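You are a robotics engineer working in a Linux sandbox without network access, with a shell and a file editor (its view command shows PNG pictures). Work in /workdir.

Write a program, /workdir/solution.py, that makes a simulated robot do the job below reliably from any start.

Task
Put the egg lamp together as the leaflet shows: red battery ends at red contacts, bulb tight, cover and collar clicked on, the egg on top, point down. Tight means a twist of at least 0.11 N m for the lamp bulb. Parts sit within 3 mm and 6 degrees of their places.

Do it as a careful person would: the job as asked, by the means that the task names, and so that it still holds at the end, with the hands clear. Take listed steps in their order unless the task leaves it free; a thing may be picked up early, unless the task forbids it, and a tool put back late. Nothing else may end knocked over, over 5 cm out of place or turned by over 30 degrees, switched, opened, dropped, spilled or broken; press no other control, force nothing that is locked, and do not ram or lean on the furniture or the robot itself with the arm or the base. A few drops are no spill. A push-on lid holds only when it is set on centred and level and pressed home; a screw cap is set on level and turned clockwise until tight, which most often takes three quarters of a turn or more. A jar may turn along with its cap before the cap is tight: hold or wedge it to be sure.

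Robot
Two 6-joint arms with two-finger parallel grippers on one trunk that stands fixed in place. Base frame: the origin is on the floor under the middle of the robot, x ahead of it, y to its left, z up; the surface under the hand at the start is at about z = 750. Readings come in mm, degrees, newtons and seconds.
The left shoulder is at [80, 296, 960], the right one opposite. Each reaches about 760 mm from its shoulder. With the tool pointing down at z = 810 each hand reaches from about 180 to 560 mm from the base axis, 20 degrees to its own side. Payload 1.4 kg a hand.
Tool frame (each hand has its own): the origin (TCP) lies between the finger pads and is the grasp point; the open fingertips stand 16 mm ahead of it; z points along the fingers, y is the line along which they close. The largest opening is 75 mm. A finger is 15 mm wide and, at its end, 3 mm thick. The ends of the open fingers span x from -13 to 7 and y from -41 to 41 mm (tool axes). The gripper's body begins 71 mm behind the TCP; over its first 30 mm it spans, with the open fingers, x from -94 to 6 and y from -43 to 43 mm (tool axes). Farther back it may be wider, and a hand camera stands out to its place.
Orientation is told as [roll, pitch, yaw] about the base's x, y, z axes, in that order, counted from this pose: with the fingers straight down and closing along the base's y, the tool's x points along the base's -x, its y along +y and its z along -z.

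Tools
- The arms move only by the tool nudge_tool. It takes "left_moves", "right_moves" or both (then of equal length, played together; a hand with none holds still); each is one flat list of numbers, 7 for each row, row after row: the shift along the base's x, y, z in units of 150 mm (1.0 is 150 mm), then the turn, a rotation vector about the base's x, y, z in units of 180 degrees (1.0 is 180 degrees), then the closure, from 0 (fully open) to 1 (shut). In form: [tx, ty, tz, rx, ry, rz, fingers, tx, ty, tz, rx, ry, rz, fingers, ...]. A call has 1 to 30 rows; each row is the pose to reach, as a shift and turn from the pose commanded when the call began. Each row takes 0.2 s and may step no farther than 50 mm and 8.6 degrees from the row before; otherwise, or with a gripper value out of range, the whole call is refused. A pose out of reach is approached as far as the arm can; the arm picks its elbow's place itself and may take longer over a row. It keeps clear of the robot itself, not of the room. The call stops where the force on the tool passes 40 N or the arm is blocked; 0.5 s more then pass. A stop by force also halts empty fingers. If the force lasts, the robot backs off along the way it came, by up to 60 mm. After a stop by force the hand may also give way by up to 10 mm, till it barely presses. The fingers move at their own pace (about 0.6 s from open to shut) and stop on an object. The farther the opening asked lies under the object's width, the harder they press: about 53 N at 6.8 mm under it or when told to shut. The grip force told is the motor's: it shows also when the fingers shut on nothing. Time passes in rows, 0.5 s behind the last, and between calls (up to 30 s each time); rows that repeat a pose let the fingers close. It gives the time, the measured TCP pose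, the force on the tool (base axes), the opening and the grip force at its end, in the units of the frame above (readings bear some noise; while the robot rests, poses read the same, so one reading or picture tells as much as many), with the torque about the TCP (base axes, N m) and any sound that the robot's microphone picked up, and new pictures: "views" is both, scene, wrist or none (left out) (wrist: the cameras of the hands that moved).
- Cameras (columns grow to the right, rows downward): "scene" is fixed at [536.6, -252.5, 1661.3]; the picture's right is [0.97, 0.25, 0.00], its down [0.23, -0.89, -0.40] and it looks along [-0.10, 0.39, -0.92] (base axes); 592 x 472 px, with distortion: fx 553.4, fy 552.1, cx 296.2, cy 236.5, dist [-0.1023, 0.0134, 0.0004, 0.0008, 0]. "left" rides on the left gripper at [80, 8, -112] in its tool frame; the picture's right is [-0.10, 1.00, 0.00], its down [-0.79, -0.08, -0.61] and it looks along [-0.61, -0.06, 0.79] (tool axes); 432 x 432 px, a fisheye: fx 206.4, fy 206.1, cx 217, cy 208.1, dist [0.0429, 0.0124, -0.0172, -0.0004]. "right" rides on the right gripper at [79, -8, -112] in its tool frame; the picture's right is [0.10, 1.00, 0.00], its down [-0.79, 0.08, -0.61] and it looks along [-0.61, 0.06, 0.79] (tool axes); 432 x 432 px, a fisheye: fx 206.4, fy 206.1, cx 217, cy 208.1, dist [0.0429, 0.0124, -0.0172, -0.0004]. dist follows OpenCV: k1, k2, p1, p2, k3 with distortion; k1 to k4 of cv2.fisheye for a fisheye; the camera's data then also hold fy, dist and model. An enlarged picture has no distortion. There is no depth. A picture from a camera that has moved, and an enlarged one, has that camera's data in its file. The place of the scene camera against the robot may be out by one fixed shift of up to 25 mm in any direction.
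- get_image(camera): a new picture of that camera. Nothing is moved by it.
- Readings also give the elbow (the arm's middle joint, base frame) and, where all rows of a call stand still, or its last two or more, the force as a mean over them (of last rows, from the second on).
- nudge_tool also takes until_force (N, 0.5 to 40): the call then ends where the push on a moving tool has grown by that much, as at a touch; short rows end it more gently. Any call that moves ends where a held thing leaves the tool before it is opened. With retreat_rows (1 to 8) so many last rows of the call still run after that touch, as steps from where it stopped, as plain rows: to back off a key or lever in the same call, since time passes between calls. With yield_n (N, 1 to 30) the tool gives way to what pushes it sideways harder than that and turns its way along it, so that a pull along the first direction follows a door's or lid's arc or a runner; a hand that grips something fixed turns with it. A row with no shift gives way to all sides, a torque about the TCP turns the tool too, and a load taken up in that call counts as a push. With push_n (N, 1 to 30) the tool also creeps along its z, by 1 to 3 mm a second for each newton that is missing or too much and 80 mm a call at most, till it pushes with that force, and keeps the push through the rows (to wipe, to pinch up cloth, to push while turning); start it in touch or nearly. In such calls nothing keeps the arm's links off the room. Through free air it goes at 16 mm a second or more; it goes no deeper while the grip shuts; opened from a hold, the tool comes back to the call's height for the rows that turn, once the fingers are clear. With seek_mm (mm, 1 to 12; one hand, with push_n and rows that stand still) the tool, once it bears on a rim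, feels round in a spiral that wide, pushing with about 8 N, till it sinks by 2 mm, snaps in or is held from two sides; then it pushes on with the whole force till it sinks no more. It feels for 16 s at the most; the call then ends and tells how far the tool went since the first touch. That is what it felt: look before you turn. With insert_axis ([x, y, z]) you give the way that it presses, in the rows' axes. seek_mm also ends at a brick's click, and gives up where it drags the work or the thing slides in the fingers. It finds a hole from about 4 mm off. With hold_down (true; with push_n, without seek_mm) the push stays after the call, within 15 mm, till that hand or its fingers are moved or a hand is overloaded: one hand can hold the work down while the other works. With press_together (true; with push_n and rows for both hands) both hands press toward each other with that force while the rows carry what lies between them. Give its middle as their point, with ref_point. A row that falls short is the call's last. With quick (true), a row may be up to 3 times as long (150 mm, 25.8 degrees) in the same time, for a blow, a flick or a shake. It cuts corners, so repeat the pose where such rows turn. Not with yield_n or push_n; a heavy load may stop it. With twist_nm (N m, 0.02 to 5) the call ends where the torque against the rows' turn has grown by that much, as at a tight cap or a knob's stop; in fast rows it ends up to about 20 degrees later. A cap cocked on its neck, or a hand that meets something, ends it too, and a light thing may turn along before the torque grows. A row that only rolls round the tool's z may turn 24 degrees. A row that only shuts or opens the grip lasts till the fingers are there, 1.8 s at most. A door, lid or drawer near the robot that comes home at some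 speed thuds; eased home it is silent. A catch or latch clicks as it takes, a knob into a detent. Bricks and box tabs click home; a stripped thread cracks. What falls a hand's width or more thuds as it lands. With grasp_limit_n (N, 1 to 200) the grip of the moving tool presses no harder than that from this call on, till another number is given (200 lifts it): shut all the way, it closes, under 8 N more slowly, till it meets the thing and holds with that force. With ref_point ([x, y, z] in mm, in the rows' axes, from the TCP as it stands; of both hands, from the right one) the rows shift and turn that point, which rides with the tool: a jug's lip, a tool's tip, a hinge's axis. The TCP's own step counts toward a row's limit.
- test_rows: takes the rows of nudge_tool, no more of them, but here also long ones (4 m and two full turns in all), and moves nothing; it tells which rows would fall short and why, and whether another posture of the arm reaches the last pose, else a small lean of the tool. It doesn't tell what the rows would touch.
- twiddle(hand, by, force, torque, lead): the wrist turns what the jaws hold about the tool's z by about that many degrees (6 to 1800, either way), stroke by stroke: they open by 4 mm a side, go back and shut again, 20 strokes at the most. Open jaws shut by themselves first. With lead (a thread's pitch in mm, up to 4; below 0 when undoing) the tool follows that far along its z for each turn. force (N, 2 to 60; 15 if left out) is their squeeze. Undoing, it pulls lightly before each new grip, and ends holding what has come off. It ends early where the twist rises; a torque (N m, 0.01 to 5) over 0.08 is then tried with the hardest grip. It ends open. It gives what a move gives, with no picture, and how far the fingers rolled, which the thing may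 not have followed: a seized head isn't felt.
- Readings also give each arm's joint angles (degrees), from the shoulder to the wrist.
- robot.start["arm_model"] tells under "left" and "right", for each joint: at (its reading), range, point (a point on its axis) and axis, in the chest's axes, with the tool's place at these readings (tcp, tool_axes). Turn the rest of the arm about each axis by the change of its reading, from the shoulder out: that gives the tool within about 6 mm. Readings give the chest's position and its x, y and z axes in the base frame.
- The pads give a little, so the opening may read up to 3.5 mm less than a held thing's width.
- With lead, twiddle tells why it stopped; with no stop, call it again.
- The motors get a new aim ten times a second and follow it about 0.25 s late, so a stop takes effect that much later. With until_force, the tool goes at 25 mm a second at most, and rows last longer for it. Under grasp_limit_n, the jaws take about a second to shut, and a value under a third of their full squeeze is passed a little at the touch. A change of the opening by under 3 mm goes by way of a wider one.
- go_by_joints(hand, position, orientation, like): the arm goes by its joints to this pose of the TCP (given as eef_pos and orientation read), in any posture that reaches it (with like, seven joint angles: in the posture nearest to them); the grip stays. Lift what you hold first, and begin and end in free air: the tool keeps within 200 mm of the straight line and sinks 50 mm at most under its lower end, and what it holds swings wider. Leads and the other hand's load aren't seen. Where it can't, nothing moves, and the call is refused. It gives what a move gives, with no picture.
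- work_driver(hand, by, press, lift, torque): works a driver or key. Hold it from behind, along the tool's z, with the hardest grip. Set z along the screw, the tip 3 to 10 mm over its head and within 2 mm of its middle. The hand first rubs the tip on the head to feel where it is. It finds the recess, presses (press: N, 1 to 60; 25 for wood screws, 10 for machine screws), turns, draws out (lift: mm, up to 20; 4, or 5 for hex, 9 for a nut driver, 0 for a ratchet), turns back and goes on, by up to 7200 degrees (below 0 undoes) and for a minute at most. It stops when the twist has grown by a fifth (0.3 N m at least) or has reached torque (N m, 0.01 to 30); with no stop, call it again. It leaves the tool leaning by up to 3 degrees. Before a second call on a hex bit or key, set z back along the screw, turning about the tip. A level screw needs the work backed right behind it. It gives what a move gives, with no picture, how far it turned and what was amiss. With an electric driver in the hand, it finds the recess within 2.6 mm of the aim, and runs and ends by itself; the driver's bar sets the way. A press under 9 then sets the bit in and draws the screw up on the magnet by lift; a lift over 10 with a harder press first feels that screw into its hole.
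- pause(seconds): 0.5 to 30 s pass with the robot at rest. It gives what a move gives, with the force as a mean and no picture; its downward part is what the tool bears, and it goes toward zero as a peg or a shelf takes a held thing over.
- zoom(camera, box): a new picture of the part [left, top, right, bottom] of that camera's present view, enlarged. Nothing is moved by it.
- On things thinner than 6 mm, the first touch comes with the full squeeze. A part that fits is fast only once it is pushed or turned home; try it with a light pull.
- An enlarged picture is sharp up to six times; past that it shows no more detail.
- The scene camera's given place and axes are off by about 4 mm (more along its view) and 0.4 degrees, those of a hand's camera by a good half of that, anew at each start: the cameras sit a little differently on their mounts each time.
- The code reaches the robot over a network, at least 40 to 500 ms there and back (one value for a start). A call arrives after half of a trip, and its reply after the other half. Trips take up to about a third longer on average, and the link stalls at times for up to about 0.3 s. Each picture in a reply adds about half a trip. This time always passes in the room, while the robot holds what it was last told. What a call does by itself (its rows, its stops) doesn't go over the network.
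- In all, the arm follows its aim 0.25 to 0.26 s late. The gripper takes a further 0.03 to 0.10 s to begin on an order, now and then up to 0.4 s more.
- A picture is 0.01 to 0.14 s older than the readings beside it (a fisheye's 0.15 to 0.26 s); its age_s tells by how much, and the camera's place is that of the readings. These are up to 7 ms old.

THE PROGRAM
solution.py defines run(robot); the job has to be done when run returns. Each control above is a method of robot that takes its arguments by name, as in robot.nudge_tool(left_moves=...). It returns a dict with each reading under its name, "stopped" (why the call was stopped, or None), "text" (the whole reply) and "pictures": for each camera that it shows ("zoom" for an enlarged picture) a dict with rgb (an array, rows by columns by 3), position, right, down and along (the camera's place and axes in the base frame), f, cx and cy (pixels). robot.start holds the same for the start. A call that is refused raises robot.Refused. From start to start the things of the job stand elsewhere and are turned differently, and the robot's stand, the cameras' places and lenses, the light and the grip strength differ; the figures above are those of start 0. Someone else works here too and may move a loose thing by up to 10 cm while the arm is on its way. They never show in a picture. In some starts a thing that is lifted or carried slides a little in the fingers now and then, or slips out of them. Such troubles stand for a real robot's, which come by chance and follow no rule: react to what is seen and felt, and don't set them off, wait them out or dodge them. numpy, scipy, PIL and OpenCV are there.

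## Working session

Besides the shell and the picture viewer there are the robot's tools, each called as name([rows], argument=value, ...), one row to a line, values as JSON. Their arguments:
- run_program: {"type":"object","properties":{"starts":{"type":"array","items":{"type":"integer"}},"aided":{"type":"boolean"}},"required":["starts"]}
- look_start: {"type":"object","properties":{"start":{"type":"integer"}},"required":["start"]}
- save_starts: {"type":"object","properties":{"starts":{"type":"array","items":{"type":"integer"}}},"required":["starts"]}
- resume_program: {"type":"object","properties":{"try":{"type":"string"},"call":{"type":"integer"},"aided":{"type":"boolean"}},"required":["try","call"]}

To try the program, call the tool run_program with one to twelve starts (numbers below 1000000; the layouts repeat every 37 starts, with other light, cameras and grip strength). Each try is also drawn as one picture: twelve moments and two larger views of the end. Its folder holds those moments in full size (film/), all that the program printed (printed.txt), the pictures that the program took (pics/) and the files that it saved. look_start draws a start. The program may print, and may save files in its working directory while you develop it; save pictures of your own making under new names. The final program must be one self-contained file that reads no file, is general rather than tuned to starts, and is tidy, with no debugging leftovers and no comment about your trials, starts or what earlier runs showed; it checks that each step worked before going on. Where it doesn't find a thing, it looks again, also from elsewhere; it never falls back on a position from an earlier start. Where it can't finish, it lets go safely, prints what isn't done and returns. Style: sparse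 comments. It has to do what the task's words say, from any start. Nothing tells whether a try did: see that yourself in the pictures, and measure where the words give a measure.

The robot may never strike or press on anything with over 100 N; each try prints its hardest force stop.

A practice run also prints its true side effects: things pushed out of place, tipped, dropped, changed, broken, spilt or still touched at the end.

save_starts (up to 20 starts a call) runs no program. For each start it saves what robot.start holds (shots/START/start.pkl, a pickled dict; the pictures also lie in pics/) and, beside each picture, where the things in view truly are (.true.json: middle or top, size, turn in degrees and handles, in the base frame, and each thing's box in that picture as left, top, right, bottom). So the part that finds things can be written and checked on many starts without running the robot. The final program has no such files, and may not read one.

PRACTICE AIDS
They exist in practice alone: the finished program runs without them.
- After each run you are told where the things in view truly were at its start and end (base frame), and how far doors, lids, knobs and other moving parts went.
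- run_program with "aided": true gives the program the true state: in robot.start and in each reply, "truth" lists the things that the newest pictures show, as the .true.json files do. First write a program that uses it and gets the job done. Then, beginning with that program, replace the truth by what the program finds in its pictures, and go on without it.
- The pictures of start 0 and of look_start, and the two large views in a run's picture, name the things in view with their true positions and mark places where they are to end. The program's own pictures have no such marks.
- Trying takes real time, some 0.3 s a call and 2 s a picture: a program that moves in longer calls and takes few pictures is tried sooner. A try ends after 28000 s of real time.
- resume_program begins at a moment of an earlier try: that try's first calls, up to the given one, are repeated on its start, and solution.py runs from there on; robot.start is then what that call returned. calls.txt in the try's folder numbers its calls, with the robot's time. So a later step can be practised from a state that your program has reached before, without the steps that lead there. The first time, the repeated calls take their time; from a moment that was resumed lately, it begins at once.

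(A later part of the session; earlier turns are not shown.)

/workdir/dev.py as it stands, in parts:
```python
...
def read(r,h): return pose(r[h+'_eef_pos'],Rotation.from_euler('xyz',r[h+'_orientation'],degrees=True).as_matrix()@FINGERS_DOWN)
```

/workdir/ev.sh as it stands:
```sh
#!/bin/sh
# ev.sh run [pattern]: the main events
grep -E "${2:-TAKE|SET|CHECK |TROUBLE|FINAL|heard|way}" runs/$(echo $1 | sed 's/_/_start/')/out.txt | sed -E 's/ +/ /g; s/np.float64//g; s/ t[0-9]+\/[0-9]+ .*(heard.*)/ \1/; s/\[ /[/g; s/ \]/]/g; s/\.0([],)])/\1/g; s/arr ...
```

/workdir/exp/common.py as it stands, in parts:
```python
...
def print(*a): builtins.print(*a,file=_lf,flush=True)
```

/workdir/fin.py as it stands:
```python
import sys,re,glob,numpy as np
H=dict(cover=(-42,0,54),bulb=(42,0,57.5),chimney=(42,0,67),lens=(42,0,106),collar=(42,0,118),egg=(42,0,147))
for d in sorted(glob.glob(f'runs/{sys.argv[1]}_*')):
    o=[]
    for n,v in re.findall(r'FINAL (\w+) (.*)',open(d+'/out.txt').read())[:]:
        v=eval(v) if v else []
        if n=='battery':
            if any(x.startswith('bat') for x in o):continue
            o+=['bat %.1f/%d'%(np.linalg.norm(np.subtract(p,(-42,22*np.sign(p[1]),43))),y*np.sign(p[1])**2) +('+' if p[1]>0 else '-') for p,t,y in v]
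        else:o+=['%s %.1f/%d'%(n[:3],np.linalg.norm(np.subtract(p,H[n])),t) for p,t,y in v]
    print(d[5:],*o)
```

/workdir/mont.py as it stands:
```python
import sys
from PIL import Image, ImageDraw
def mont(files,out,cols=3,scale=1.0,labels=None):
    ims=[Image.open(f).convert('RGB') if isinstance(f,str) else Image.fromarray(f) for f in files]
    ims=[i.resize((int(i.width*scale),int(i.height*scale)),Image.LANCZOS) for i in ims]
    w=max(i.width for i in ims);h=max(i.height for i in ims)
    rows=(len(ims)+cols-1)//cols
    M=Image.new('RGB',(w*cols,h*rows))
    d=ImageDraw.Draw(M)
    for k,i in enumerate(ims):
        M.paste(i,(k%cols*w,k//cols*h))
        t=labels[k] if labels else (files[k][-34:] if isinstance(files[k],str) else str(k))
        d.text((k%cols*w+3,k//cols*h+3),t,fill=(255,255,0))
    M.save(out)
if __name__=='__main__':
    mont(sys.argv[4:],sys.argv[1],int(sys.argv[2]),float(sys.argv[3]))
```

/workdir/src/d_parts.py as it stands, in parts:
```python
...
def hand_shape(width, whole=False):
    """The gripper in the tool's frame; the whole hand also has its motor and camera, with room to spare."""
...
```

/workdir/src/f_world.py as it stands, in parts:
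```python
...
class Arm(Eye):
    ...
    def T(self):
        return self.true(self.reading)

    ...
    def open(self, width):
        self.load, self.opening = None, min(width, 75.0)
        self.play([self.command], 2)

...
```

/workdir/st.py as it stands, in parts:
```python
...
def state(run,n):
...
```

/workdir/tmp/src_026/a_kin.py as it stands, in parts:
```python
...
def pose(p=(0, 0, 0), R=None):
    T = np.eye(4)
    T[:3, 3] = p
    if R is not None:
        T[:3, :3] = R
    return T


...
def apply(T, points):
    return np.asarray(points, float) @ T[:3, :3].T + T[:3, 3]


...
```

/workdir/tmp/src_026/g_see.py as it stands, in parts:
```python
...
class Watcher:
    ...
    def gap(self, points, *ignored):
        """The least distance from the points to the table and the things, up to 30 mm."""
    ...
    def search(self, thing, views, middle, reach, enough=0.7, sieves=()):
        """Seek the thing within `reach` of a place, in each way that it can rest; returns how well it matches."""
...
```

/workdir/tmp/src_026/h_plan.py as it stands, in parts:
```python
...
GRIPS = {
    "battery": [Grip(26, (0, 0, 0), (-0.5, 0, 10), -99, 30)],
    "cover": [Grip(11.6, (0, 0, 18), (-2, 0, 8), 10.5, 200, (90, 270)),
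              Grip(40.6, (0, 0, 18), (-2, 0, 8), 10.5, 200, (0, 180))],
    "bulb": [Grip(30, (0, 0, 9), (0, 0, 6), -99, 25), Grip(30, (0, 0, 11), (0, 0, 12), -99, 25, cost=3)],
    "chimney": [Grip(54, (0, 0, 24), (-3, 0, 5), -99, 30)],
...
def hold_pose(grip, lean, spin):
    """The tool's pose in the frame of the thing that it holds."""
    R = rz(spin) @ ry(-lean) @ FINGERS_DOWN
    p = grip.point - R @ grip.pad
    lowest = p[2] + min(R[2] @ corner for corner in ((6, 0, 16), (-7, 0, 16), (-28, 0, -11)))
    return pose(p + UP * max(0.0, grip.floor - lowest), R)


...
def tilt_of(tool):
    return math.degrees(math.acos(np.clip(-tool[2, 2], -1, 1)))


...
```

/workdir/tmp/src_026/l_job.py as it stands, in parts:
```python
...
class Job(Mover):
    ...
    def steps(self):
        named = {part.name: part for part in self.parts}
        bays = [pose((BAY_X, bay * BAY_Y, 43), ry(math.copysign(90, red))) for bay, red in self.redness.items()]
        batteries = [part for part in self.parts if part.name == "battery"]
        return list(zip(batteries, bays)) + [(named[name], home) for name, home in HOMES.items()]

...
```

```bash
cd /workdir; for s in 206 301 302 304 306 307; do echo "== $s"; ./ev.sh 027_$s "TAKE|DROP|TROUBLE|REFIND|FAILED|heard|SET" 150 | head -48; done
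```

```text
== 206
 24 TAKE base right 47 cost 0.7 lean 25 tilt 25 65
 36 TAKE battery right 26 cost 2.0 lean 100 tilt 10 44
 52 SET battery at [-41.4 21.1 42.4] want [-42. 22. 43.]
 57 TAKE battery right 26 cost 0.7 lean 70 tilt 20 44
 73 SET battery at [-43.6 -22.6 42.6] want [-42. -22. 43.]
 79 TAKE cover left 11.6 cost 1.7 lean 30 tilt 30 30
 92 TROUBLE the hand has no room at the cover
 106 SET cover at [17.3 75.9 34.8] want [15. 75. 34.]
 109 TAKE cover left 11.6 cost 2.9 lean 40 tilt 40 30
 125 SET cover at [-42.2 -1.3 55.2] want [-42. 0. 54.5]
126 heard: snap
 132 TAKE bulb right 30 cost 0.0 lean 10 tilt 10 48
 147 SET bulb at [42.3 -0.1 64.9] want [42. 0. 64.]
 151 TAKE bulb right 30 cost 0.0 lean 0 tilt 0 48
 162 TAKE bulb right 30 cost 0.0 lean 0 tilt 0 48
 174 TAKE bulb right 30 cost 0.0 lean 0 tilt 0 48
 185 TAKE bulb right 30 cost 0.0 lean 0 tilt 0 48
 196 TAKE bulb right 30 cost 0.0 lean 0 tilt 0 48
 211 TAKE chimney left 54 cost 1.1 lean 30 tilt 29 72
 243 SET chimney at [41.3 -1.1 67.1] want [42. 0. 67.]
 250 TAKE lens right 47 cost 0.5 lean 10 tilt 9 65
 295 SET lens at [41.7 -0.8 107.6] want [42. 0. 106.]
 301 TAKE collar right 56 cost 0.3 lean 10 tilt 9 74
 357 SET collar at [42.3 0.3 117.9] want [42. 0. 117.5]
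358 heard: snap
 364 TAKE egg right 45 cost 0.0 lean 10 tilt 12 63
 379 SET egg at [42.4 0.9 147.8] want [42. 0. 147.]
== 301
 26 TAKE base right 47 cost 2.5 lean 35 tilt 35 65
 37 TAKE base right 47 cost 0.0 lean 10 tilt 10 65
 49 TAKE battery right 26 cost 1.1 lean 110 tilt 20 44
 57 DROP battery [413.1 -4. 849.9]
59 heard: thud
 59 TROUBLE dropped
 64 REFIND battery nofit |err [92.8 -53.1 50.8] tilt 92.1 true [314, 67, 799] t12 y-34.0
 74 TROUBLE the battery is not to be found
 77 REFIND battery nofit |err [59.8 -103.1 75.8] tilt 92.1 true [347, 117, 774] t11 y-34.0
 90 TROUBLE the battery is not to be found
 94 REFIND battery nofit |err [59.8 -103.1 75.8] tilt 92.1 true [347, 117, 774] t11 y-34.0
 104 TROUBLE the battery is not to be found
 107 REFIND battery nofit |err [59.8 -103.1 75.8] tilt 92.1 true [347, 117, 774] t11 y-34.0
 117 TROUBLE the battery is not to be found
 119 REFIND battery nofit |err [59.8 -103.1 75.8] tilt 92.1 true [347, 117, 774] t11 y-34.0
 132 TROUBLE the battery is not to be found
 135 REFIND battery nofit |err [59.8 -103.1 75.8] tilt 92.1 true [347, 117, 774] t11 y-34.0
FAILED the battery is not to be found
== 302
 27 TAKE base right 14 cost 0.9 lean 20 tilt 20 21
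 30 TROUBLE the base is not to be found
 32 REFIND base nofit |err [-15.9 -80.5 0.5] tilt 0.0 true [649, 27, 774] t0 y41.0
 36 TAKE base right 14 cost 1.8 lean 30 tilt 30 21
 46 TAKE egg left 45 cost 0.1 lean 10 tilt 15 63
 55 DROP egg [408.6 -0.7 820.4]
 57 TROUBLE dropped
 59 TROUBLE stopped in row 4 (left hand): the held thing left the tool; the commanded pose is now the measured one
 64 REFIND egg nofit |err [-34.6 33.4 21.] tilt 1.3 true [426, -45, 806] t1 y87.0
 71 TAKE base right 14 cost 0.9 lean 20 tilt 20 21
 81 TAKE base right 47 cost 1.2 lean 30 tilt 30 65
 93 TAKE battery right 26 cost 1.1 lean 100 tilt 10 44
 101 DROP battery [315. 77.3 864.7]
 103 TROUBLE dropped
 109 REFIND battery nofit |err [33.2 -18.5 65.5] tilt 91.0 true [270, 80, 799] t11 y-43.0
 116 TAKE battery right 26 cost 0.8 lean 100 tilt 5 44
 133 SET battery at [-41.3 22.6 42.2] want [-42. 22. 43.]
 138 TAKE battery right 26 cost 0.4 lean 80 tilt 10 44
 148 DROP battery [331.8 132.1 865.]
 150 TROUBLE dropped
 156 REFIND battery nofit |err [10.3 -6.5 64.7] tilt 91.2 true [309, 123, 800] t12 y-43.0
 163 TAKE battery right 26 cost 3.1 lean 80 tilt 5 44
 167 TROUBLE the battery does not lie as expected
 170 TAKE battery right 26 cost 1.3 lean 80 tilt 5 44
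 176 TROUBLE stopped in row 8 (right hand): the held thing left the tool; the commanded pose is now the measured one
 181 REFIND battery nofit |err [-4.5 2. 27.6] tilt 85.4 true [317, 116, 773] t12 y-50.0
 188 TAKE battery right 26 cost 1.4 lean 70 tilt 12 44
 196 TROUBLE the fingers missed the battery
 200 TAKE battery right 26 cost 1.3 lean 80 tilt 4 44
 206 TROUBLE the fingers missed the battery
 210 TAKE battery right 26 cost 1.4 lean 80 tilt 6 44
 216 TROUBLE the fingers missed the battery
 220 TAKE battery right 26 cost 1.1 lean 80 tilt 10 44
FAILED the fingers missed the battery
== 304
 24 TAKE base right 2 cost 4.3 lean 45 tilt 45 20
 35 TAKE base right 14 cost 1.3 lean 25 tilt 25 21
 46 TAKE base right 2 cost 0.6 lean 20 tilt 20 20
 57 TAKE base right 47 cost 2.0 lean 35 tilt 35 65
 68 TAKE base right 47 cost 0.3 lean 20 tilt 20 65
 81 TAKE battery right 26 cost 1.9 lean 110 tilt 20 44
 96 SET battery at [-41.8 21.5 44.1] want [-42. 22. 43.]
 102 TAKE battery right 26 cost 0.8 lean 70 tilt 20 44
 111 DROP battery [296.9 21.5 865.7]
112 heard: thud
 113 TROUBLE dropped
 119 REFIND battery nofit |err [22.1 -16.7 63.8] tilt 88.4 true [298, 56, 801] t12 y-43.0
 126 TAKE battery right 26 cost 1.5 lean 70 tilt 29 44
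 129 TROUBLE the battery does not lie as expected
 132 TAKE battery right 26 cost 0.6 lean 70 tilt 17 44
 147 SET battery at [-41.4 -22.3 42.8] want [-42. -22. 43.]
 152 TAKE cover right 40.6 cost 2.3 lean 30 tilt 31 59
 169 SET cover at [-41. 0.9 55.1] want [-42. 0. 54.5]
170 heard: snap
 176 TAKE bulb right 30 cost 0.0 lean 10 tilt 9 48
 184 DROP bulb [492.3 -165. 837.1]
 186 TROUBLE stopped in row 2 (right hand): the held thing left the tool; the commanded pose is now the measured one
 191 REFIND bulb nofit |err [171.9 -134.4 41.1] tilt 0.5 true [342, -11, 802] t0 y-163.0
 191 REFIND base nofit |err [-0.9 -2.2 0.5] tilt 0.0 true [545, -174, 774] t0 y132.0
 197 TAKE bulb right 30 cost 0.0 lean 10 tilt 10 48
 208 TAKE bulb right 30 cost 0.0 lean 10 tilt 10 48
 220 TAKE bulb right 30 cost 0.0 lean 10 tilt 10 48
 232 TAKE bulb right 30 cost 0.0 lean 10 tilt 10 48
 244 TAKE bulb right 30 cost 0.0 lean 10 tilt 10 48
 256 TAKE bulb right 30 cost 0.0 lean 10 tilt 10 48
 270 TAKE chimney right 54 cost 3.3 lean 40 tilt 39 72
 280 DROP chimney [516.1 24.1 893.7]
 282 TROUBLE dropped
 287 REFIND chimney nofit |err [22. -80. 74.2] tilt 0.6 true [519, 124, 822] t0 y-102.0
 299 TROUBLE no hand can bring the chimney to its place
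 303 REFIND chimney nofit |err [1.6 -1.7 1.1] tilt 89.8 true [710, -143, 777] t90 y125.0
 309 TROUBLE no hand can bring the chimney to its place
 311 REFIND chimney nofit |err [1.5 -3.2 1.1] tilt 90.1 true [710, -143, 777] t90 y125.0
 317 TROUBLE no hand can bring the chimney to its place
 320 REFIND chimney nofit |err [2. -2.8 2.2] tilt 89.6 true [710, -143, 777] t90 y125.0
 326 TROUBLE no hand can bring the chimney to its place
 329 REFIND chimney nofit |err [1.8 -3. 2.2] tilt 89.7 true [710, -143, 777] t90 y125.0
 335 TROUBLE no hand can bring the chimney to its place
 337 REFIND chimney nofit |err [2. -3. 1.3] tilt 89.7 true [710, -143, 777] t90 y125.0
FAILED no hand can bring the chimney to its place
== 306
 27 TAKE base right 47 cost 1.2 lean 30 tilt 30 65
 39 TAKE base right 47 cost 0.1 lean 15 tilt 15 65
 51 TAKE battery left 26 cost 0.2 lean 100 tilt 10 44
 59 DROP battery [352.3 124.4 824.9]
 61 TROUBLE dropped
 67 REFIND battery nofit |err [-5. -21.3 22.] tilt 94.6 true [368, 145, 803] t11 y-59.0
 75 TAKE battery right 26 cost 2.7 lean 100 tilt 17 44
 91 SET battery at [-43.2 22.2 42.2] want [-42. 22. 43.]
 96 REFIND cover [0.79, 0.78, 0.73] d[0.7 1.5 0.1 0.1 0.1 -0.1] |err [52.5 -51.3 6.4] tilt 5.2 true [352, 303, 776] t0 y-19.0
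 106 TROUBLE the cover is not to be found
 108 REFIND cover nofit |err [52.5 -51.3 6.4] tilt 5.2 true [352, 303, 776] t0 y-19.0
 118 TROUBLE the cover is not to be found
 120 REFIND cover nofit |err [52.5 -51.3 6.4] tilt 5.2 true [352, 303, 776] t0 y-19.0
 127 TROUBLE the left arm falls short
 131 TAKE battery right 26 cost 0.6 lean 70 tilt 20 44
 141 DROP battery [375. 64.1 834.1]
 143 TROUBLE dropped
 148 REFIND battery nofit |err [68.7 -50.5 34.6] tilt 84.4 true [318, 113, 798] t11 y-60.0
 155 TAKE collar left 56 cost 0.8 lean 10 tilt 9 63
 169 SET collar at [-30.5 -59.9 19.5] want [-30. -60. 19.]
 172 TAKE collar left 56 cost 0.3 lean 10 tilt 10 74
 186 SET collar at [74.7 14.6 18.5] want [75. 15. 19.]
 188 TAKE collar left 56 cost 1.3 lean 10 tilt 10 63
 204 SET collar at [-74.3 0.9 18.6] want [-75. 0. 19.]
 206 TAKE lens left 47 cost 0.0 lean 10 tilt 9 65
 220 SET lens at [-29.6 -74.7 18.4] want [-30. -75. 19.]
 222 TAKE lens left 47 cost 0.0 lean 10 tilt 10 65
 236 SET lens at [74.9 -1. 18.3] want [75. 0. 19.]
 238 TROUBLE no hand can bring the battery to its place
 241 REFIND battery nofit |err [5.2 -0.8 -5.1] tilt 85.5 true [444, 64, 771] t112 y-89.0
 247 TAKE battery right 26 cost 1.5 lean 70 tilt 16 33
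 264 SET battery at [-43.5 -21.2 42.1] want [-42. -22. 43.]
 269 TROUBLE no hand can bring the cover to its place
 271 REFIND cover nofit |err [-334.4 47.6 -0.4] tilt 2.5 true [352, 303, 776] t0 y-19.0
 272 TROUBLE the left arm falls short
 274 TROUBLE no hand can bring the cover to its place
 276 REFIND cover nofit |err [-334.4 47.6 -0.4] tilt 2.5 true [352, 303, 776] t0 y-19.0
 277 TROUBLE the left arm falls short
 279 TROUBLE no hand can bring the cover to its place
 281 REFIND cover nofit |err [-334.4 47.6 -0.4] tilt 2.5 true [352, 303, 776] t0 y-19.0
 282 TROUBLE the left arm falls short
FAILED no hand can bring the cover to its place
== 307
 29 TAKE base right 47 cost 1.4 lean 30 tilt 30 65
 43 TAKE battery right 26 cost 1.3 lean 110 tilt 21 44
 58 SET battery at [-42. 22.2 43.3] want [-42. 22. 43.]
 64 TAKE battery right 26 cost 1.8 lean 70 tilt 21 33
 79 SET battery at [-44. -21.4 43.2] want [-42. -22. 43.]
 85 TAKE cover left 11.6 cost 0.1 lean 10 tilt 11 30
 99 SET cover at [-75.8 0.5 34.8] want [-75. 0. 34.]
 102 TAKE cover right 40.6 cost 0.3 lean 20 tilt 20 59
 121 SET cover at [-42.1 -0.6 55.4] want [-42. 0. 54.5]
122 heard: snap
 128 TAKE bulb right 30 cost 0.0 lean 10 tilt 10 48
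 137 DROP bulb [459.6 -100.9 864.4]
138 heard: crash
 139 TROUBLE dropped
 144 REFIND bulb nofit |err [50.7 -64.6 62.1] tilt 0.5 true [387, -27, 802] t0 y-42.0
 152 TAKE bulb right 30 cost 6.1 lean 40 tilt 33 48
 154 TROUBLE the hand has no room at the bulb
 157 TAKE bulb right 30 cost 3.2 lean 30 tilt 37 48
 173 SET bulb at [42.5 1.9 65.5] want [42. 0. 64.]
 177 TAKE bulb right 30 cost 0.0 lean 5 tilt 5 48
 188 TAKE bulb right 30 cost 0.0 lean 5 tilt 5 48
 200 TAKE bulb right 30 cost 0.0 lean 5 tilt 5 48
 212 TAKE bulb right 30 cost 0.0 lean 5 tilt 5 48
 224 TAKE bulb right 30 cost 0.0 lean 5 tilt 5 48
 238 REFIND egg [0.85, 0.8, 0.77] d[-3. -1.4 -2. -1.2 -1.8 -0.] |err [183.4 -841. -94.4] tilt 2.1 true [230, 737, 884] t9 y32.0
 248 TROUBLE the egg is not to be found
 250 REFIND egg nofit |err [-6031.6 -4357. 60816.6] tilt 2.1 true [6445, 4253, -60027] t152 y89.0
 260 TROUBLE the egg is not to be found
 262 REFIND egg nofit |err [-6031.6 -4357. 60816.6] tilt 2.1 true [6445, 4253, -60027] t152 y89.0
 272 TROUBLE the egg is not to be found
 274 REFIND egg nofit |err [-6031.6 -4357. 60816.6] tilt 2.1 true [6445, 4253, -60027] t152 y89.0
 284 TROUBLE the egg is not to be found
 286 REFIND egg nofit |err [-6031.6 -4357. 60816.6] tilt 2.1 true [6445, 4253, -60027] t152 y89.0
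 296 TROUBLE the egg is not to be found
 298 REFIND egg nofit |err [-6031.6 -4357. 60816.6] tilt 2.1 true [6445, 4253, -60027] t152 y89.0
 308 TROUBLE the egg is not to be found
 310 REFIND egg nofit |err [-6031.6 -4357. 60816.6] tilt 2.1 true [6445, 4253, -60027] t152 y89.0
FAILED the egg is not to be found
```

```bash
cd /workdir && cat lg.sh show.py | head -30; ./lg.sh 027_306 94 128 170 | grep -v " t[0-9]*/"; echo; ./lg.sh 027_302 156 226 210 | grep -E "search|sight|TAKE|TROUBLE|grasp_limit"
```

```text
#!/bin/sh
# lg.sh run from to
awk -v a=$2 -v b=$3 '{n=$1+0; if(n>0)c=n} c>=a && c<=b' runs/$(echo $1 | sed 's/_/_start/')/out.txt | sed -E 's/ +/ /g; s/\[ /[/g; s/ \]/]/g; s/ t[0-9]+\/[0-9]+//; s/np.float64//g; s/\. / /g; s/\.\]/]/g; s/\.0,/,/g; s/\.0\]/]/g' | cut -c1-${4:-200}
"""show.py cols scale run:call ...  -> tmp/a.png"""
import sys
from dev import *
from replay import readlog
ims=[];C={}
for a in sys.argv[3:]:
    d,i=a.split(':');d='runs/'+d.replace('_','_start')
    C[d]=C.get(d) or readlog(d);i=int(i)
    while not C[d][i][2]['pictures']:i+=1
    ims.append(bright(list(C[d][i][2]['pictures'].values())[0]['rgb']))
mont(ims,'tmp/a.png',int(sys.argv[1]),float(sys.argv[2]),sys.argv[3:])
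 94 sight right base True [0.88, 0.88, 0.88] d[-0.5 2.2 0.4 -0.1 -0 0.3] |err [-0.8 1.3 0.5] tilt 0.0 true [540, -166, 774] t0 y136.0
 94 sight right battery True [0.83, 0.7, 0.67] d[-0.7 1.8 0.9 0.6 0.6 0.4] |err [-0.3 2 0.1] tilt 90.7 true [555, -211, 793] t79 y-44.0
 94 CHECK battery [-41.5 21.4 43.1] [-57.3 -0.2 -0.7] TRUE [([-42, 22, 43], 79, -180.0)]
CHECKPOINT battery 94
95 r 21 at [258.7 -424.9 971.6] q [-25 -3 108 69 90 -49] lag [0 0.2 -1.8 -0.3 -0 -0.5] F [1.1, -0.2, 0.7] w 44.2 0.0 
 96 REFIND cover [0.79, 0.78, 0.73] d[0.7 1.5 0.1 0.1 0.1 -0.1] |err [52.5 -51.3 6.4] tilt 5.2 true [352, 303, 776] t0 y-19.0
97 l 14 at [406.5 232.7 917.9] q [15 28 83 66 91 -26] lag [-1.4 0.8 2.9 -0.1 -0.1 -0.1] F [0.7, 1.2, -0.1] w 11.9 0.0 
99 l 13 at [418.3 253.9 915.5] q [5 30 81 66 91 24] lag [-0.7 -0.3 0.5 0 0 -0.3] F [-0.8, -0.2, 0.8] w 11.9 0.1 
 100 search cover 0.0 [0.78, 0.4, 0.4] d[0.4 -1.1 -2.6 6 0 -3.8] |err [52.5 -51.3 6.4] tilt 5.2 true [352, 303, 776] t0 y-19.0
101 l 14 at [251.9 451.8 975.4] q [-30 -3 108 70 90 -49] lag [0.2 -0.6 -1 0.2 0 0.3] F [1, 0.3, 0.5] w 11.9 0.1 
 102 search cover 0.0 [0.71, 0.48, 0.47] d[0.3 4.1 -3.6 5.7 2 -3.6] |err [52.5 -51.3 6.4] tilt 5.2 true [352, 303, 776] t0 y-19.0
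103 l 13 at [404.9 243.3 980.7] q [10 28 70 80 90 -1] lag [2 -0.1 1.6 -0.2 -0.1 -0.3] F [-1.6, 0, -0.5] w 11.9 0.0 
 104 search cover 0.0 [0.74, 0.51, 0.41] d[0.4 4.1 -3.5 5.5 1.9 -3.7] |err [52.5 -51.3 6.4] tilt 5.2 true [352, 303, 776] t0 y-19.0
105 l 13 at [407.1 255.8 979.1] q [2 23 77 77 91 51] lag [0.5 0.1 -0 0 0.2 -0.4] F [-1.5, -0.2, -1.1] w 11.9 0.0 
 106 search cover 0.0 [0.72, 0.46, 0.4] d[0.4 -0.9 -3.6 5.4 1.5 -3.7] |err [52.5 -51.3 6.4] tilt 5.2 true [352, 303, 776] t0 y-19.0
 106 TROUBLE the cover is not to be found
 108 REFIND cover nofit |err [52.5 -51.3 6.4] tilt 5.2 true [352, 303, 776] t0 y-19.0
109 l 17 at [406.8 231.3 916.4] q [15 29 83 66 91 -26] lag [-1 -0.6 1.3 0 0.1 0.3] F [0.7, -0.2, 0.7] w 11.9 0.1 
111 l 13 at [419.4 253.8 915.6] q [5 30 81 66 91 24] lag [0.4 -0.4 0.6 0.1 -0 -0.4] F [-1.1, 0.8, 0.8] w 11.9 0.0 
 112 search cover 0.0 [0.75, 0.48, 0.36] d[0.3 3.1 -2.2 6.2 0 -3.8] |err [52.5 -51.3 6.4] tilt 5.2 true [352, 303, 776] t0 y-19.0
113 l 14 at [251.9 452.7 977] q [-30 -3 108 70 90 -50] lag [0.1 0.4 0.6 0.1 -0 0.3] F [1.1, 1.1, -0.2] w 11.9 0.1 
 114 search cover 0.0 [0.7, 0.48, 0.42] d[0.3 3.3 -2.9 5.5 2 -3.6] |err [52.5 -51.3 6.4] tilt 5.2 true [352, 303, 776] t0 y-19.0
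115 l 13 at [402.9 243.2 981.7] q [10 27 71 79 91 -1] lag [0 -0.2 2.6 -0.1 -0.3 -0.4] F [0.9, 0.6, 0] w 11.9 0.0 
 116 search cover 0.0 [0.71, 0.47, 0.41] d[0.4 3.6 -3.4 4.9 1.7 -3.7] |err [52.5 -51.3 6.4] tilt 5.2 true [352, 303, 776] t0 y-19.0
117 l 13 at [406.1 255.6 978.4] q [2 23 77 77 91 51] lag [-0.4 -0.1 -0.7 0 0.3 -0.4] F [0.3, 0.1, -0.5] w 11.9 0.0 
 118 search cover 0.0 [0.71, 0.51, 0.4] d[0.4 3.5 -2.7 3.4 1.8 -3.7] |err [52.5 -51.3 6.4] tilt 5.2 true [352, 303, 776] t0 y-19.0
 118 TROUBLE the cover is not to be found
 120 REFIND cover nofit |err [52.5 -51.3 6.4] tilt 5.2 true [352, 303, 776] t0 y-19.0
121 l 17 at [407.9 232.6 915.5] q [15 29 83 66 91 -26] lag [0.1 0.8 0.4 -0 0.2 0.3] F [-1, 0.3, -0.9] w 11.9 0.0 
123 l 13 at [420.1 255.5 915] q [5 30 81 66 91 24] lag [1.1 1.3 0 0.1 0.1 -0.3] F [-0.2, -0.6, 0.8] w 11.9 0.2 
 124 search cover 0.0 [0.78, 0.42, 0.41] d[0.5 3.5 -2.4 5.8 0.9 -3.8] |err [52.5 -51.3 6.4] tilt 5.2 true [352, 303, 776] t0 y-19.0
125 l 14 at [251.7 453.3 974.8] q [-30 -3 108 70 90 -50] lag [-0.1 1 -1.6 0.2 0 0.4] F [1.3, -0.6, 0.1] w 11.9 0.0 
 126 search cover 0.5008709925053401 [0.73, 0.5, 0.46] d[0.5 3.6 -3.1 5.4 2.5 -3.6] |err [-334.9 48.1 -0.3] tilt 2.5 true [352, 303, 776] t0 y-19.0
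 127 TROUBLE the left arm falls short

 161 search battery 0.5816409314707095 [0.58, 0.42, 0.41] d[1.4 0 0.9 0.3 0.1 -9.5] |err [-0.3 0.5 0.9] tilt 90.2 true [317, 116, 773] t12 y-50.0
 163 search battery 0.6943555183764918 [0.69, 0.35, 0.25] d[1.4 -2 -6.9 -3.6 -3.6 -10.3] |err [1.1 -1.5 -6.9] tilt 85.0 true [317, 116, 773] t12 y-50.0
 163 TAKE battery right 26 cost 3.1 lean 80 tilt 5 44
 167 sight right battery True [0.72, 0.72, 0.72] d[-1.1 1.9 9.1 0.2 0.4 0.1] |err [-0 0.1 1.3] tilt 85.4 true [317, 116, 773] t12 y-50.0
 167 TROUBLE the battery does not lie as expected
 170 TAKE battery right 26 cost 1.3 lean 80 tilt 5 44
 172 sight right battery True [0.73, 0.73, 0.73] d[-1.5 1.2 1.2 0.1 0.2 0.2] |err [-1.5 1.2 2.4] tilt 85.6 true [317, 116, 773] t12 y-50.0
 174 sight right battery True [0.72, 0.72, 0.71] d[-0.4 -0.1 -0.8 0.2 -0.4 -0] |err [-1.8 1.1 1.6] tilt 85.5 true [317, 116, 773] t12 y-50.0
175 r 1 at [329 127.9 786.4] q [62 60 58 57 84 -72] lag [0.2 -3.3 0.7 -0.5 -0 -0.2] F [0.4, 1.7, 6.1] w 25.4 26.0 {'grasp_limit_n': 30} 
 176 TROUBLE stopped in row 8 (right hand): the held thing left the tool; the commanded pose is now the measured one
 186 search battery 0.6694788817740286 [0.67, 0.36, 0.27] d[1.8 -2.9 -3.7 -8.7 0.4 7.4] |err [0.3 -0.9 -3.7] tilt 83.0 true [318, 116, 773] t12 y-51.0
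 188 search battery 0.6349928384921206 [0.63, 0.34, 0.25] d[2.2 1.1 1.5 -7 -3.7 8.9] |err [2.6 0.2 1.5] tilt 82.2 true [318, 116, 773] t12 y-51.0
 188 TAKE battery right 26 cost 1.4 lean 70 tilt 12 44
 192 sight right battery True [0.7, 0.69, 0.45] d[-3.4 -0 -0.1 2.4 1.8 -0.1] |err [-0.4 0.3 1.5] tilt 85.2 true [318, 116, 773] t12 y-51.0
 194 sight right battery True [0.85, 0.85, 0.84] d[-2.6 1.6 0.4 -0.7 -0.7 0.5] |err [-2.8 1.8 1.9] tilt 84.2 true [318, 116, 773] t12 y-51.0
196 r 1 at [329.2 129.7 783.7] q [60 57 63 52 76 -74] lag [-0.3 -0.9 -0.9 -0.3 0.2 0.1] F [-1.1, -1.8, -0.4] w 32.9 31.7 {'grasp_limit_n': 30} 
 196 TROUBLE the fingers missed the battery
 200 TAKE battery right 26 cost 1.3 lean 80 tilt 4 44
 202 sight right battery True [0.74, 0.73, 0.72] d[1.2 -1.3 -0 0.9 0.9 -0.1] |err [-1.6 0.5 1.9] tilt 85.5 true [318, 116, 773] t12 y-51.0
 204 sight right battery True [0.72, 0.71, 0.69] d[-1 1 0.2 -0.1 0.2 -0] |err [-2.6 1.4 2] tilt 85.5 true [318, 116, 773] t12 y-51.0
206 r 1 at [328.3 130.7 785.1] q [63 61 55 59 84 -71] lag [-0.6 -0.7 0.1 -0.4 -0.1 0.2] F [-0.9, -1.9, 0.7] w 32.6 25.9 {'grasp_limit_n': 30} 
 206 TROUBLE the fingers missed the battery
 210 TAKE battery right 26 cost 1.4 lean 80 tilt 6 44
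 212 sight right battery True [0.71, 0.71, 0.65] d[1.8 -0.5 0.1 -0 0.1 -0.2] |err [-0.8 1 2.1] tilt 85.6 true [318, 116, 773] t12 y-51.0
 214 sight right battery True [0.73, 0.7, 0.7] d[-1 0.6 0.4 -0.1 0.2 -0.1] |err [-1.8 1.5 2.5] tilt 85.6 true [318, 116, 773] t12 y-51.0
216 r 1 at [329.1 130.6 785] q [62 62 54 60 84 -71] lag [-0.6 -0.9 -0.5 -0.2 0 0.2] F [0.8, 0.4, 0.6] w 32.6 26.0 {'grasp_limit_n': 30} 
 216 TROUBLE the fingers missed the battery
 220 TAKE battery right 26 cost 1.1 lean 80 tilt 10 44
 222 sight right battery True [0.73, 0.73, 0.72] d[1.2 0.1 -0 -0.7 0.5 0.1] |err [-0.7 1.6 2.5] tilt 85.4 true [318, 116, 773] t12 y-51.0
 224 sight right battery True [0.71, 0.7, 0.69] d[-0.4 -0.4 -0 0.2 -0.7 0.1] |err [-1.1 1.2 2.5] tilt 85.1 true [318, 116, 773] t12 y-51.0
225 r 1 at [328.8 128.9 784.8] q [64 52 73 42 87 -71] lag [-0.7 -1.7 -0.7 -0.3 0.5 -0.2] F [0.1, -0.2, 0.6] w 32.6 26.2 {'grasp_limit_n': 30} 
```

```bash
cd /workdir && for s in 206 300 303 305 308 309 310; do echo "== $s"; ./ev.sh 027_$s "DROP|TROUBLE|RUB" 110 | grep -v dropped; done; ./py fin.py 027
```

```text
== 206
 92 TROUBLE the hand has no room at the cover
 271 RUB lens 4 True 2
 284 RUB lens 4 False 8
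 324 RUB collar 4 False 8
 337 RUB collar 4 False 8
 345 RUB collar 4 True 3
 352 RUB collar 4 True 3
== 300
 135 DROP bulb [325.1 29.8 864.1]
 232 TROUBLE the chimney is not to be found
 291 DROP lens [460.6 244.9 890.8]
 365 RUB collar 4 True 7
 382 RUB collar 4 True 8
 396 RUB collar 4 True 4
== 303
 45 DROP battery [335.8 26.6 853.6]
 88 DROP bulb [390.7 -2.9 822.4]
 109 DROP battery [372. 60.2 824.6]
 124 TROUBLE no hand can bring the battery to its place
 249 RUB cover 4 True 1
 275 TROUBLE the bulb does not lie as expected
 460 RUB lens 4 False 8
 478 RUB lens 4 False 8
 517 RUB collar 4 False 8
 530 RUB collar 4 False 8
 538 RUB collar 4 True 3
 544 RUB collar 4 True 1
 549 RUB collar 4 True 1
 565 TROUBLE stopped in row 8 (right hand): the held thing left the tool; the commanded pose is now the measur
== 305
 108 DROP cover [454.6 219.9 814.6]
 153 DROP bulb [442.8 -26.6 866.6]
 314 RUB lens 4 True 1
 348 RUB collar 4 True 1
 353 RUB collar 4 True 1
 366 RUB collar 4 False 8
 372 RUB collar 4 True 1
== 308
 169 DROP bulb [526.4 -28.8 865.]
 468 RUB lens 6 True 1
 495 RUB collar 4 True 6
 501 RUB collar 4 True 1
 510 RUB collar 4 True 5
 523 RUB collar 6 True 2
== 309
 74 DROP battery [354.3 195.8 794.3]
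 173 TROUBLE no hand can bring the battery to its place
 390 TROUBLE the lens does not lie as expected
 412 RUB lens 4 True 2
 417 RUB lens 4 True 1
 428 RUB lens 4 True 7
 439 RUB lens 4 True 7
 445 RUB lens 4 True 2
 474 RUB collar 4 False 8
 480 RUB collar 4 True 1
 495 RUB collar 4 True 7
 501 RUB collar 4 True 1
== 310
 171 DROP bulb [394. -62.4 857.1]
 327 RUB lens 4 True 5
 368 RUB collar 4 True 2
 374 RUB collar 4 True 1
 387 RUB collar 4 True 8
027_start206 col 0.6/0 bat 1.3/-179+ bat 0.8/0- len 1.6/0 cov 0.4/0 chi 0.6/0 egg 0.6/1 bul 0.6/0
027_start300 col 0.9/0 bat 1.5/0- len 0.9/0 cov 0.6/0 chi 0.9/0 egg 0.5/1 bul 1.0/0
027_start301 egg 153.3/0
027_start302 bat 0.8/-180+ egg 173.1/13
027_start303 col 0.8/0 bat 1.6/-180+ bat 2.0/0- len 1.2/0 cov 0.2/0 chi 0.8/0 egg 0.8/1 bul 0.9/0
027_start304 bat 1.5/0- cov 0.2/0 chi 197.3/90 egg 151.6/0 bul 0.9/0
027_start305 col 1.3/0 bat 1.7/-180+ bat 1.4/0- len 1.3/0 cov 0.5/0 chi 1.3/0 egg 1.3/1 bul 0.7/0
027_start306 bat 1.5/0- bat 0.0/-180+ egg 167.1/0
027_start307 col 234.0/0 bat 1.0/0- bat 1.4/-180+ cov 0.8/0 bul 0.9/0
027_start308 col 0.1/0 bat 0.1/-180+ bat 1.7/0- len 0.1/0 cov 0.1/0 chi 0.1/0 egg 0.1/1 bul 0.5/0
027_start309 col 1.1/0 bat 1.0/-180+ bat 0.8/0- len 1.1/0 cov 1.2/0 chi 1.1/0 egg 1.1/2 bul 0.5/0
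027_start310 col 0.9/0 bat 0.3/179+ bat 0.8/-1- len 0.9/0 cov 0.9/0 chi 0.9/0 egg 0.9/1 bul 0.8/0
```

```bash
cd /workdir && cat replay.py st.py; ./py show.py 4 0.75 027_306:96 027_306:98 027_306:100 027_306:104 027_302:163 027_302:202 027_302:204 027_302:224
```

```text
"""replay.py rundir [code=own|new[:exp]] [calls a-b,..]: rerun the program on logged replies, drawing fits to tmp/a.png"""
import sys,pickle,glob,copy,numpy as np,cv2
from mont import mont
def readlog(d):
    L=[];f=open(d+'/log.pkl','rb')
    while 1:
        try:n,kw,r=pickle.load(f)
        except EOFError:return L
        for p in r['pictures'].values():p['rgb']=cv2.imdecode(p['rgb'],1)
        L.append((n,kw,r))
class Done(BaseException):pass
class Fake:
    class Refused(Exception):pass
    def __init__(s,L,last):s.L=L;s.i=0;s.start=L[0][2];s.last=last
    def __getattr__(s,name):
        def f(**kw):
            s.i+=1
            if s.i>=len(s.L) or s.i>s.last or s.L[s.i][0]!=name:raise Done(s.i,name)
            return s.L[s.i][2]
        return f
def replay(d,code='own',want=(),last=9999,out='tmp/out.txt',crop=400,tag=None):
    import dev
    ims=[];labs=[]
    def DRAW(n,t,views,st,shape,T,screens):
        if n in want and (tag is None or any(x in t for x in tag.split(','))):
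            for v,(vT,sc) in list(zip(views,st))[::-1][:3]:
                v=copy.copy(v);v.T=vT;v.screens=sc;ims.append(dev.draw(v,[(shape,T,screens)],2 if v.dist is None else 4,crop));labs.append(f'{d[-8:]} {n} {t}')
    src=open(d+'/solution.py').read() if code=='own' else ''.join(open(f).read() for f in sorted(glob.glob('src/*.py'))+['exp/harness.py']+[f'exp/{e}.py' for e in code.split(':')[1:]])
    open('tmp/replayed.py','w').write(src)
    G=dict(OUT=out,DRAW=DRAW);exec(compile(src,'tmp/replayed.py','exec'),G)
    try:G['run'](Fake(readlog(d),last))
    except Done as e:print('stopped',e)
    return G,ims,labs
if __name__=='__main__':
    want=[i for r in (sys.argv[3].split(',') if len(sys.argv)>3 else []) for i in range(int(r.split('-')[0]),int(r.split('-')[-1])+1)]
    G,ims,labs=replay(sys.argv[1],sys.argv[2] if len(sys.argv)>2 else 'own',want,max(want or [9999]),tag=sys.argv[4] if len(sys.argv)>4 else None)
    if ims:mont(ims[:20],'tmp/a.png',min(5,len(ims)),1 if len(ims)<=10 else .85,labs)
"""from st import *; j=state('011_5',257): the job as it stood at a checkpoint"""
from dev import *
from replay import readlog
def state(run,n):
    d='runs/'+run.replace('_','_start');L=readlog(d);st=pickle.load(open(f'{d}/state_{n}.pkl','rb'))
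    k=max(i for i in range(n+1) if 'left_eef_pos' in L[i][2])
    class R: start={**L[k][2],'pictures':L[0][2]['pictures']}
    j=Job(R);M=[j.scene,j.left,j.right,j.board,j.base,j.scale]+j.parts
    j.belief.P=st['P'];j.belief.slots={M[i]:v for i,v in st['slots'].items()};j.mounted={M[i]:v for i,v in st['mounted'].items()}
    vars(j).update(st['job']);j.fixed=[M[i] for i in st['fixed']]
    for m,dd in zip(M,st['M']):vars(m).update(dd)
    j.L=L;j.named={p.name:p for p in j.parts}
    return j
```

View /workdir/tmp/a.png

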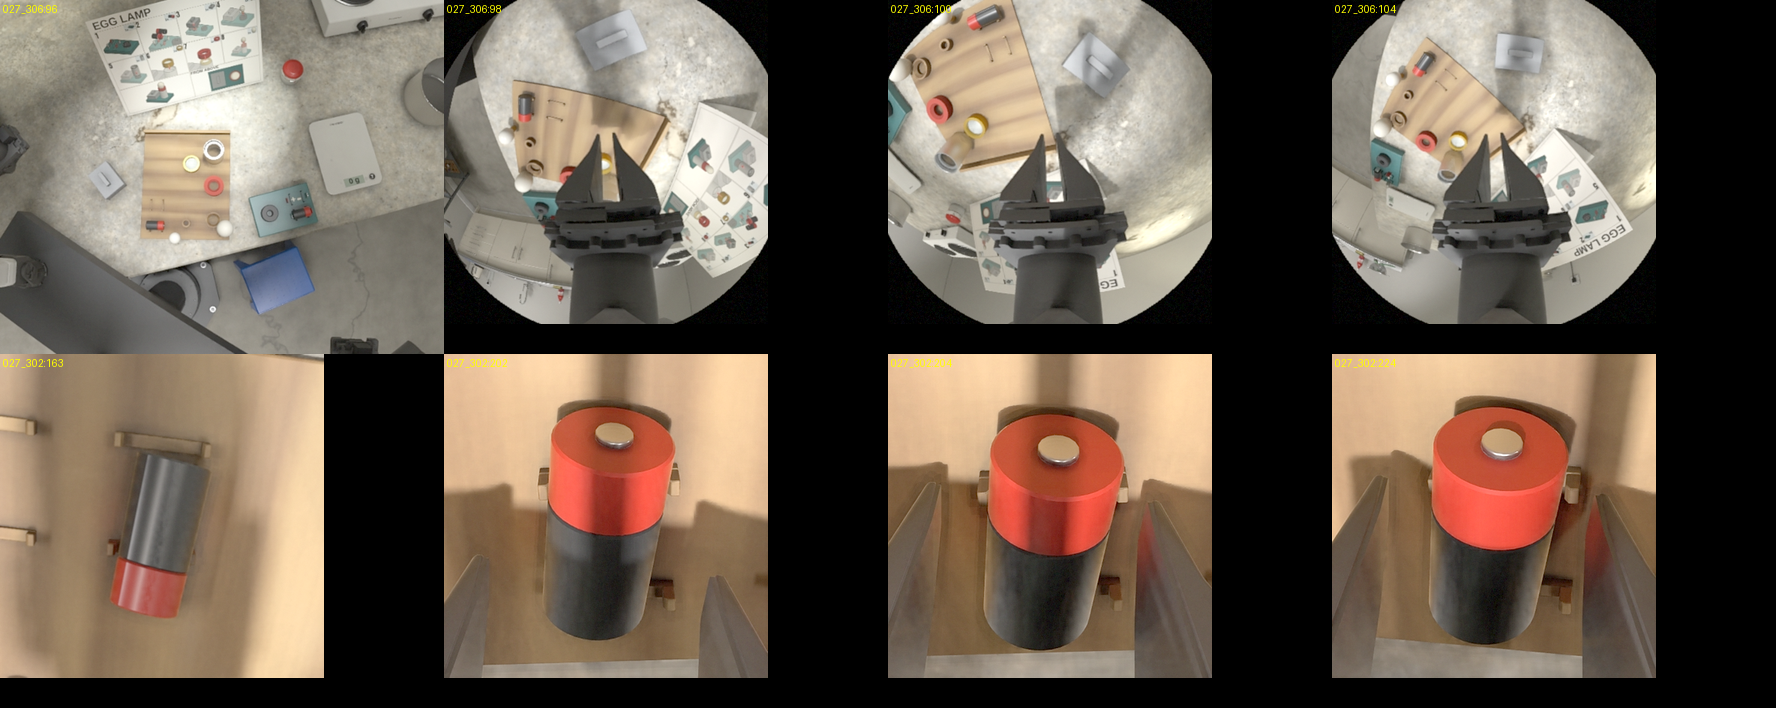

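```bash
cd /workdir && cat > tmp/c.py <<'E'
from st import *
import re
n=int(re.search(r'CHECKPOINT base (\d+)',open('runs/027_start302/out.txt').read())[1])
j=state('027_302',n);b=j.parts[1];home=j.steps()[0][1]
g=GRIPS['battery'][0]
for name,T in(('cradle',b.T),('bay',j.base.T@home),('cradle+10',b.T@pose((0,0,10))),('cradle+6',b.T@pose((0,0,6)))):
    out=[]
    for lean in range(40,141,10):
        hold=min((hold_pose(g,lean,s) for s in g.spins),key=lambda h:tilt_of(T@h))
        out.append('%d: %.1f'%(lean,j.gap(apply(T@hold,hand_shape(26).skin),b)))
    print(name,*out)
E
./py tmp/c.py; grep -h "left the tool" runs/02[015]_start*/out.txt | grep -v TROUBLE | sed -E 's/ +/ /g' | cut -c1-60 | head -30; (time ./py replay.py runs/027_start306 own 100) 2>&1 | tail -4
```

```text
cradle 40: -18.2 50: -10.0 60: -6.5 70: 0.1 80: 1.0 90: 3.2 100: 4.1 110: 5.3 120: 5.8 130: 5.8 140: 3.9
bay 40: -0.6 50: -0.6 60: -1.1 70: -0.9 80: 1.8 90: 2.9 100: 4.7 110: 5.8 120: 6.5 130: 4.9 140: 2.9
cradle+10 40: -21.0 50: -15.0 60: -7.8 70: -1.0 80: -0.8 90: -0.8 100: -0.9 110: -1.1 120: -0.9 130: -0.9 140: -0.9
cradle+6 40: -18.2 50: -11.4 60: -6.2 70: -1.1 80: -1.0 90: -0.1 100: -0.4 110: 0.2 120: 0.2 130: -0.0 140: 1.0

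real	1m34.746s
user	1m35.023s
sys	0m0.506s
```

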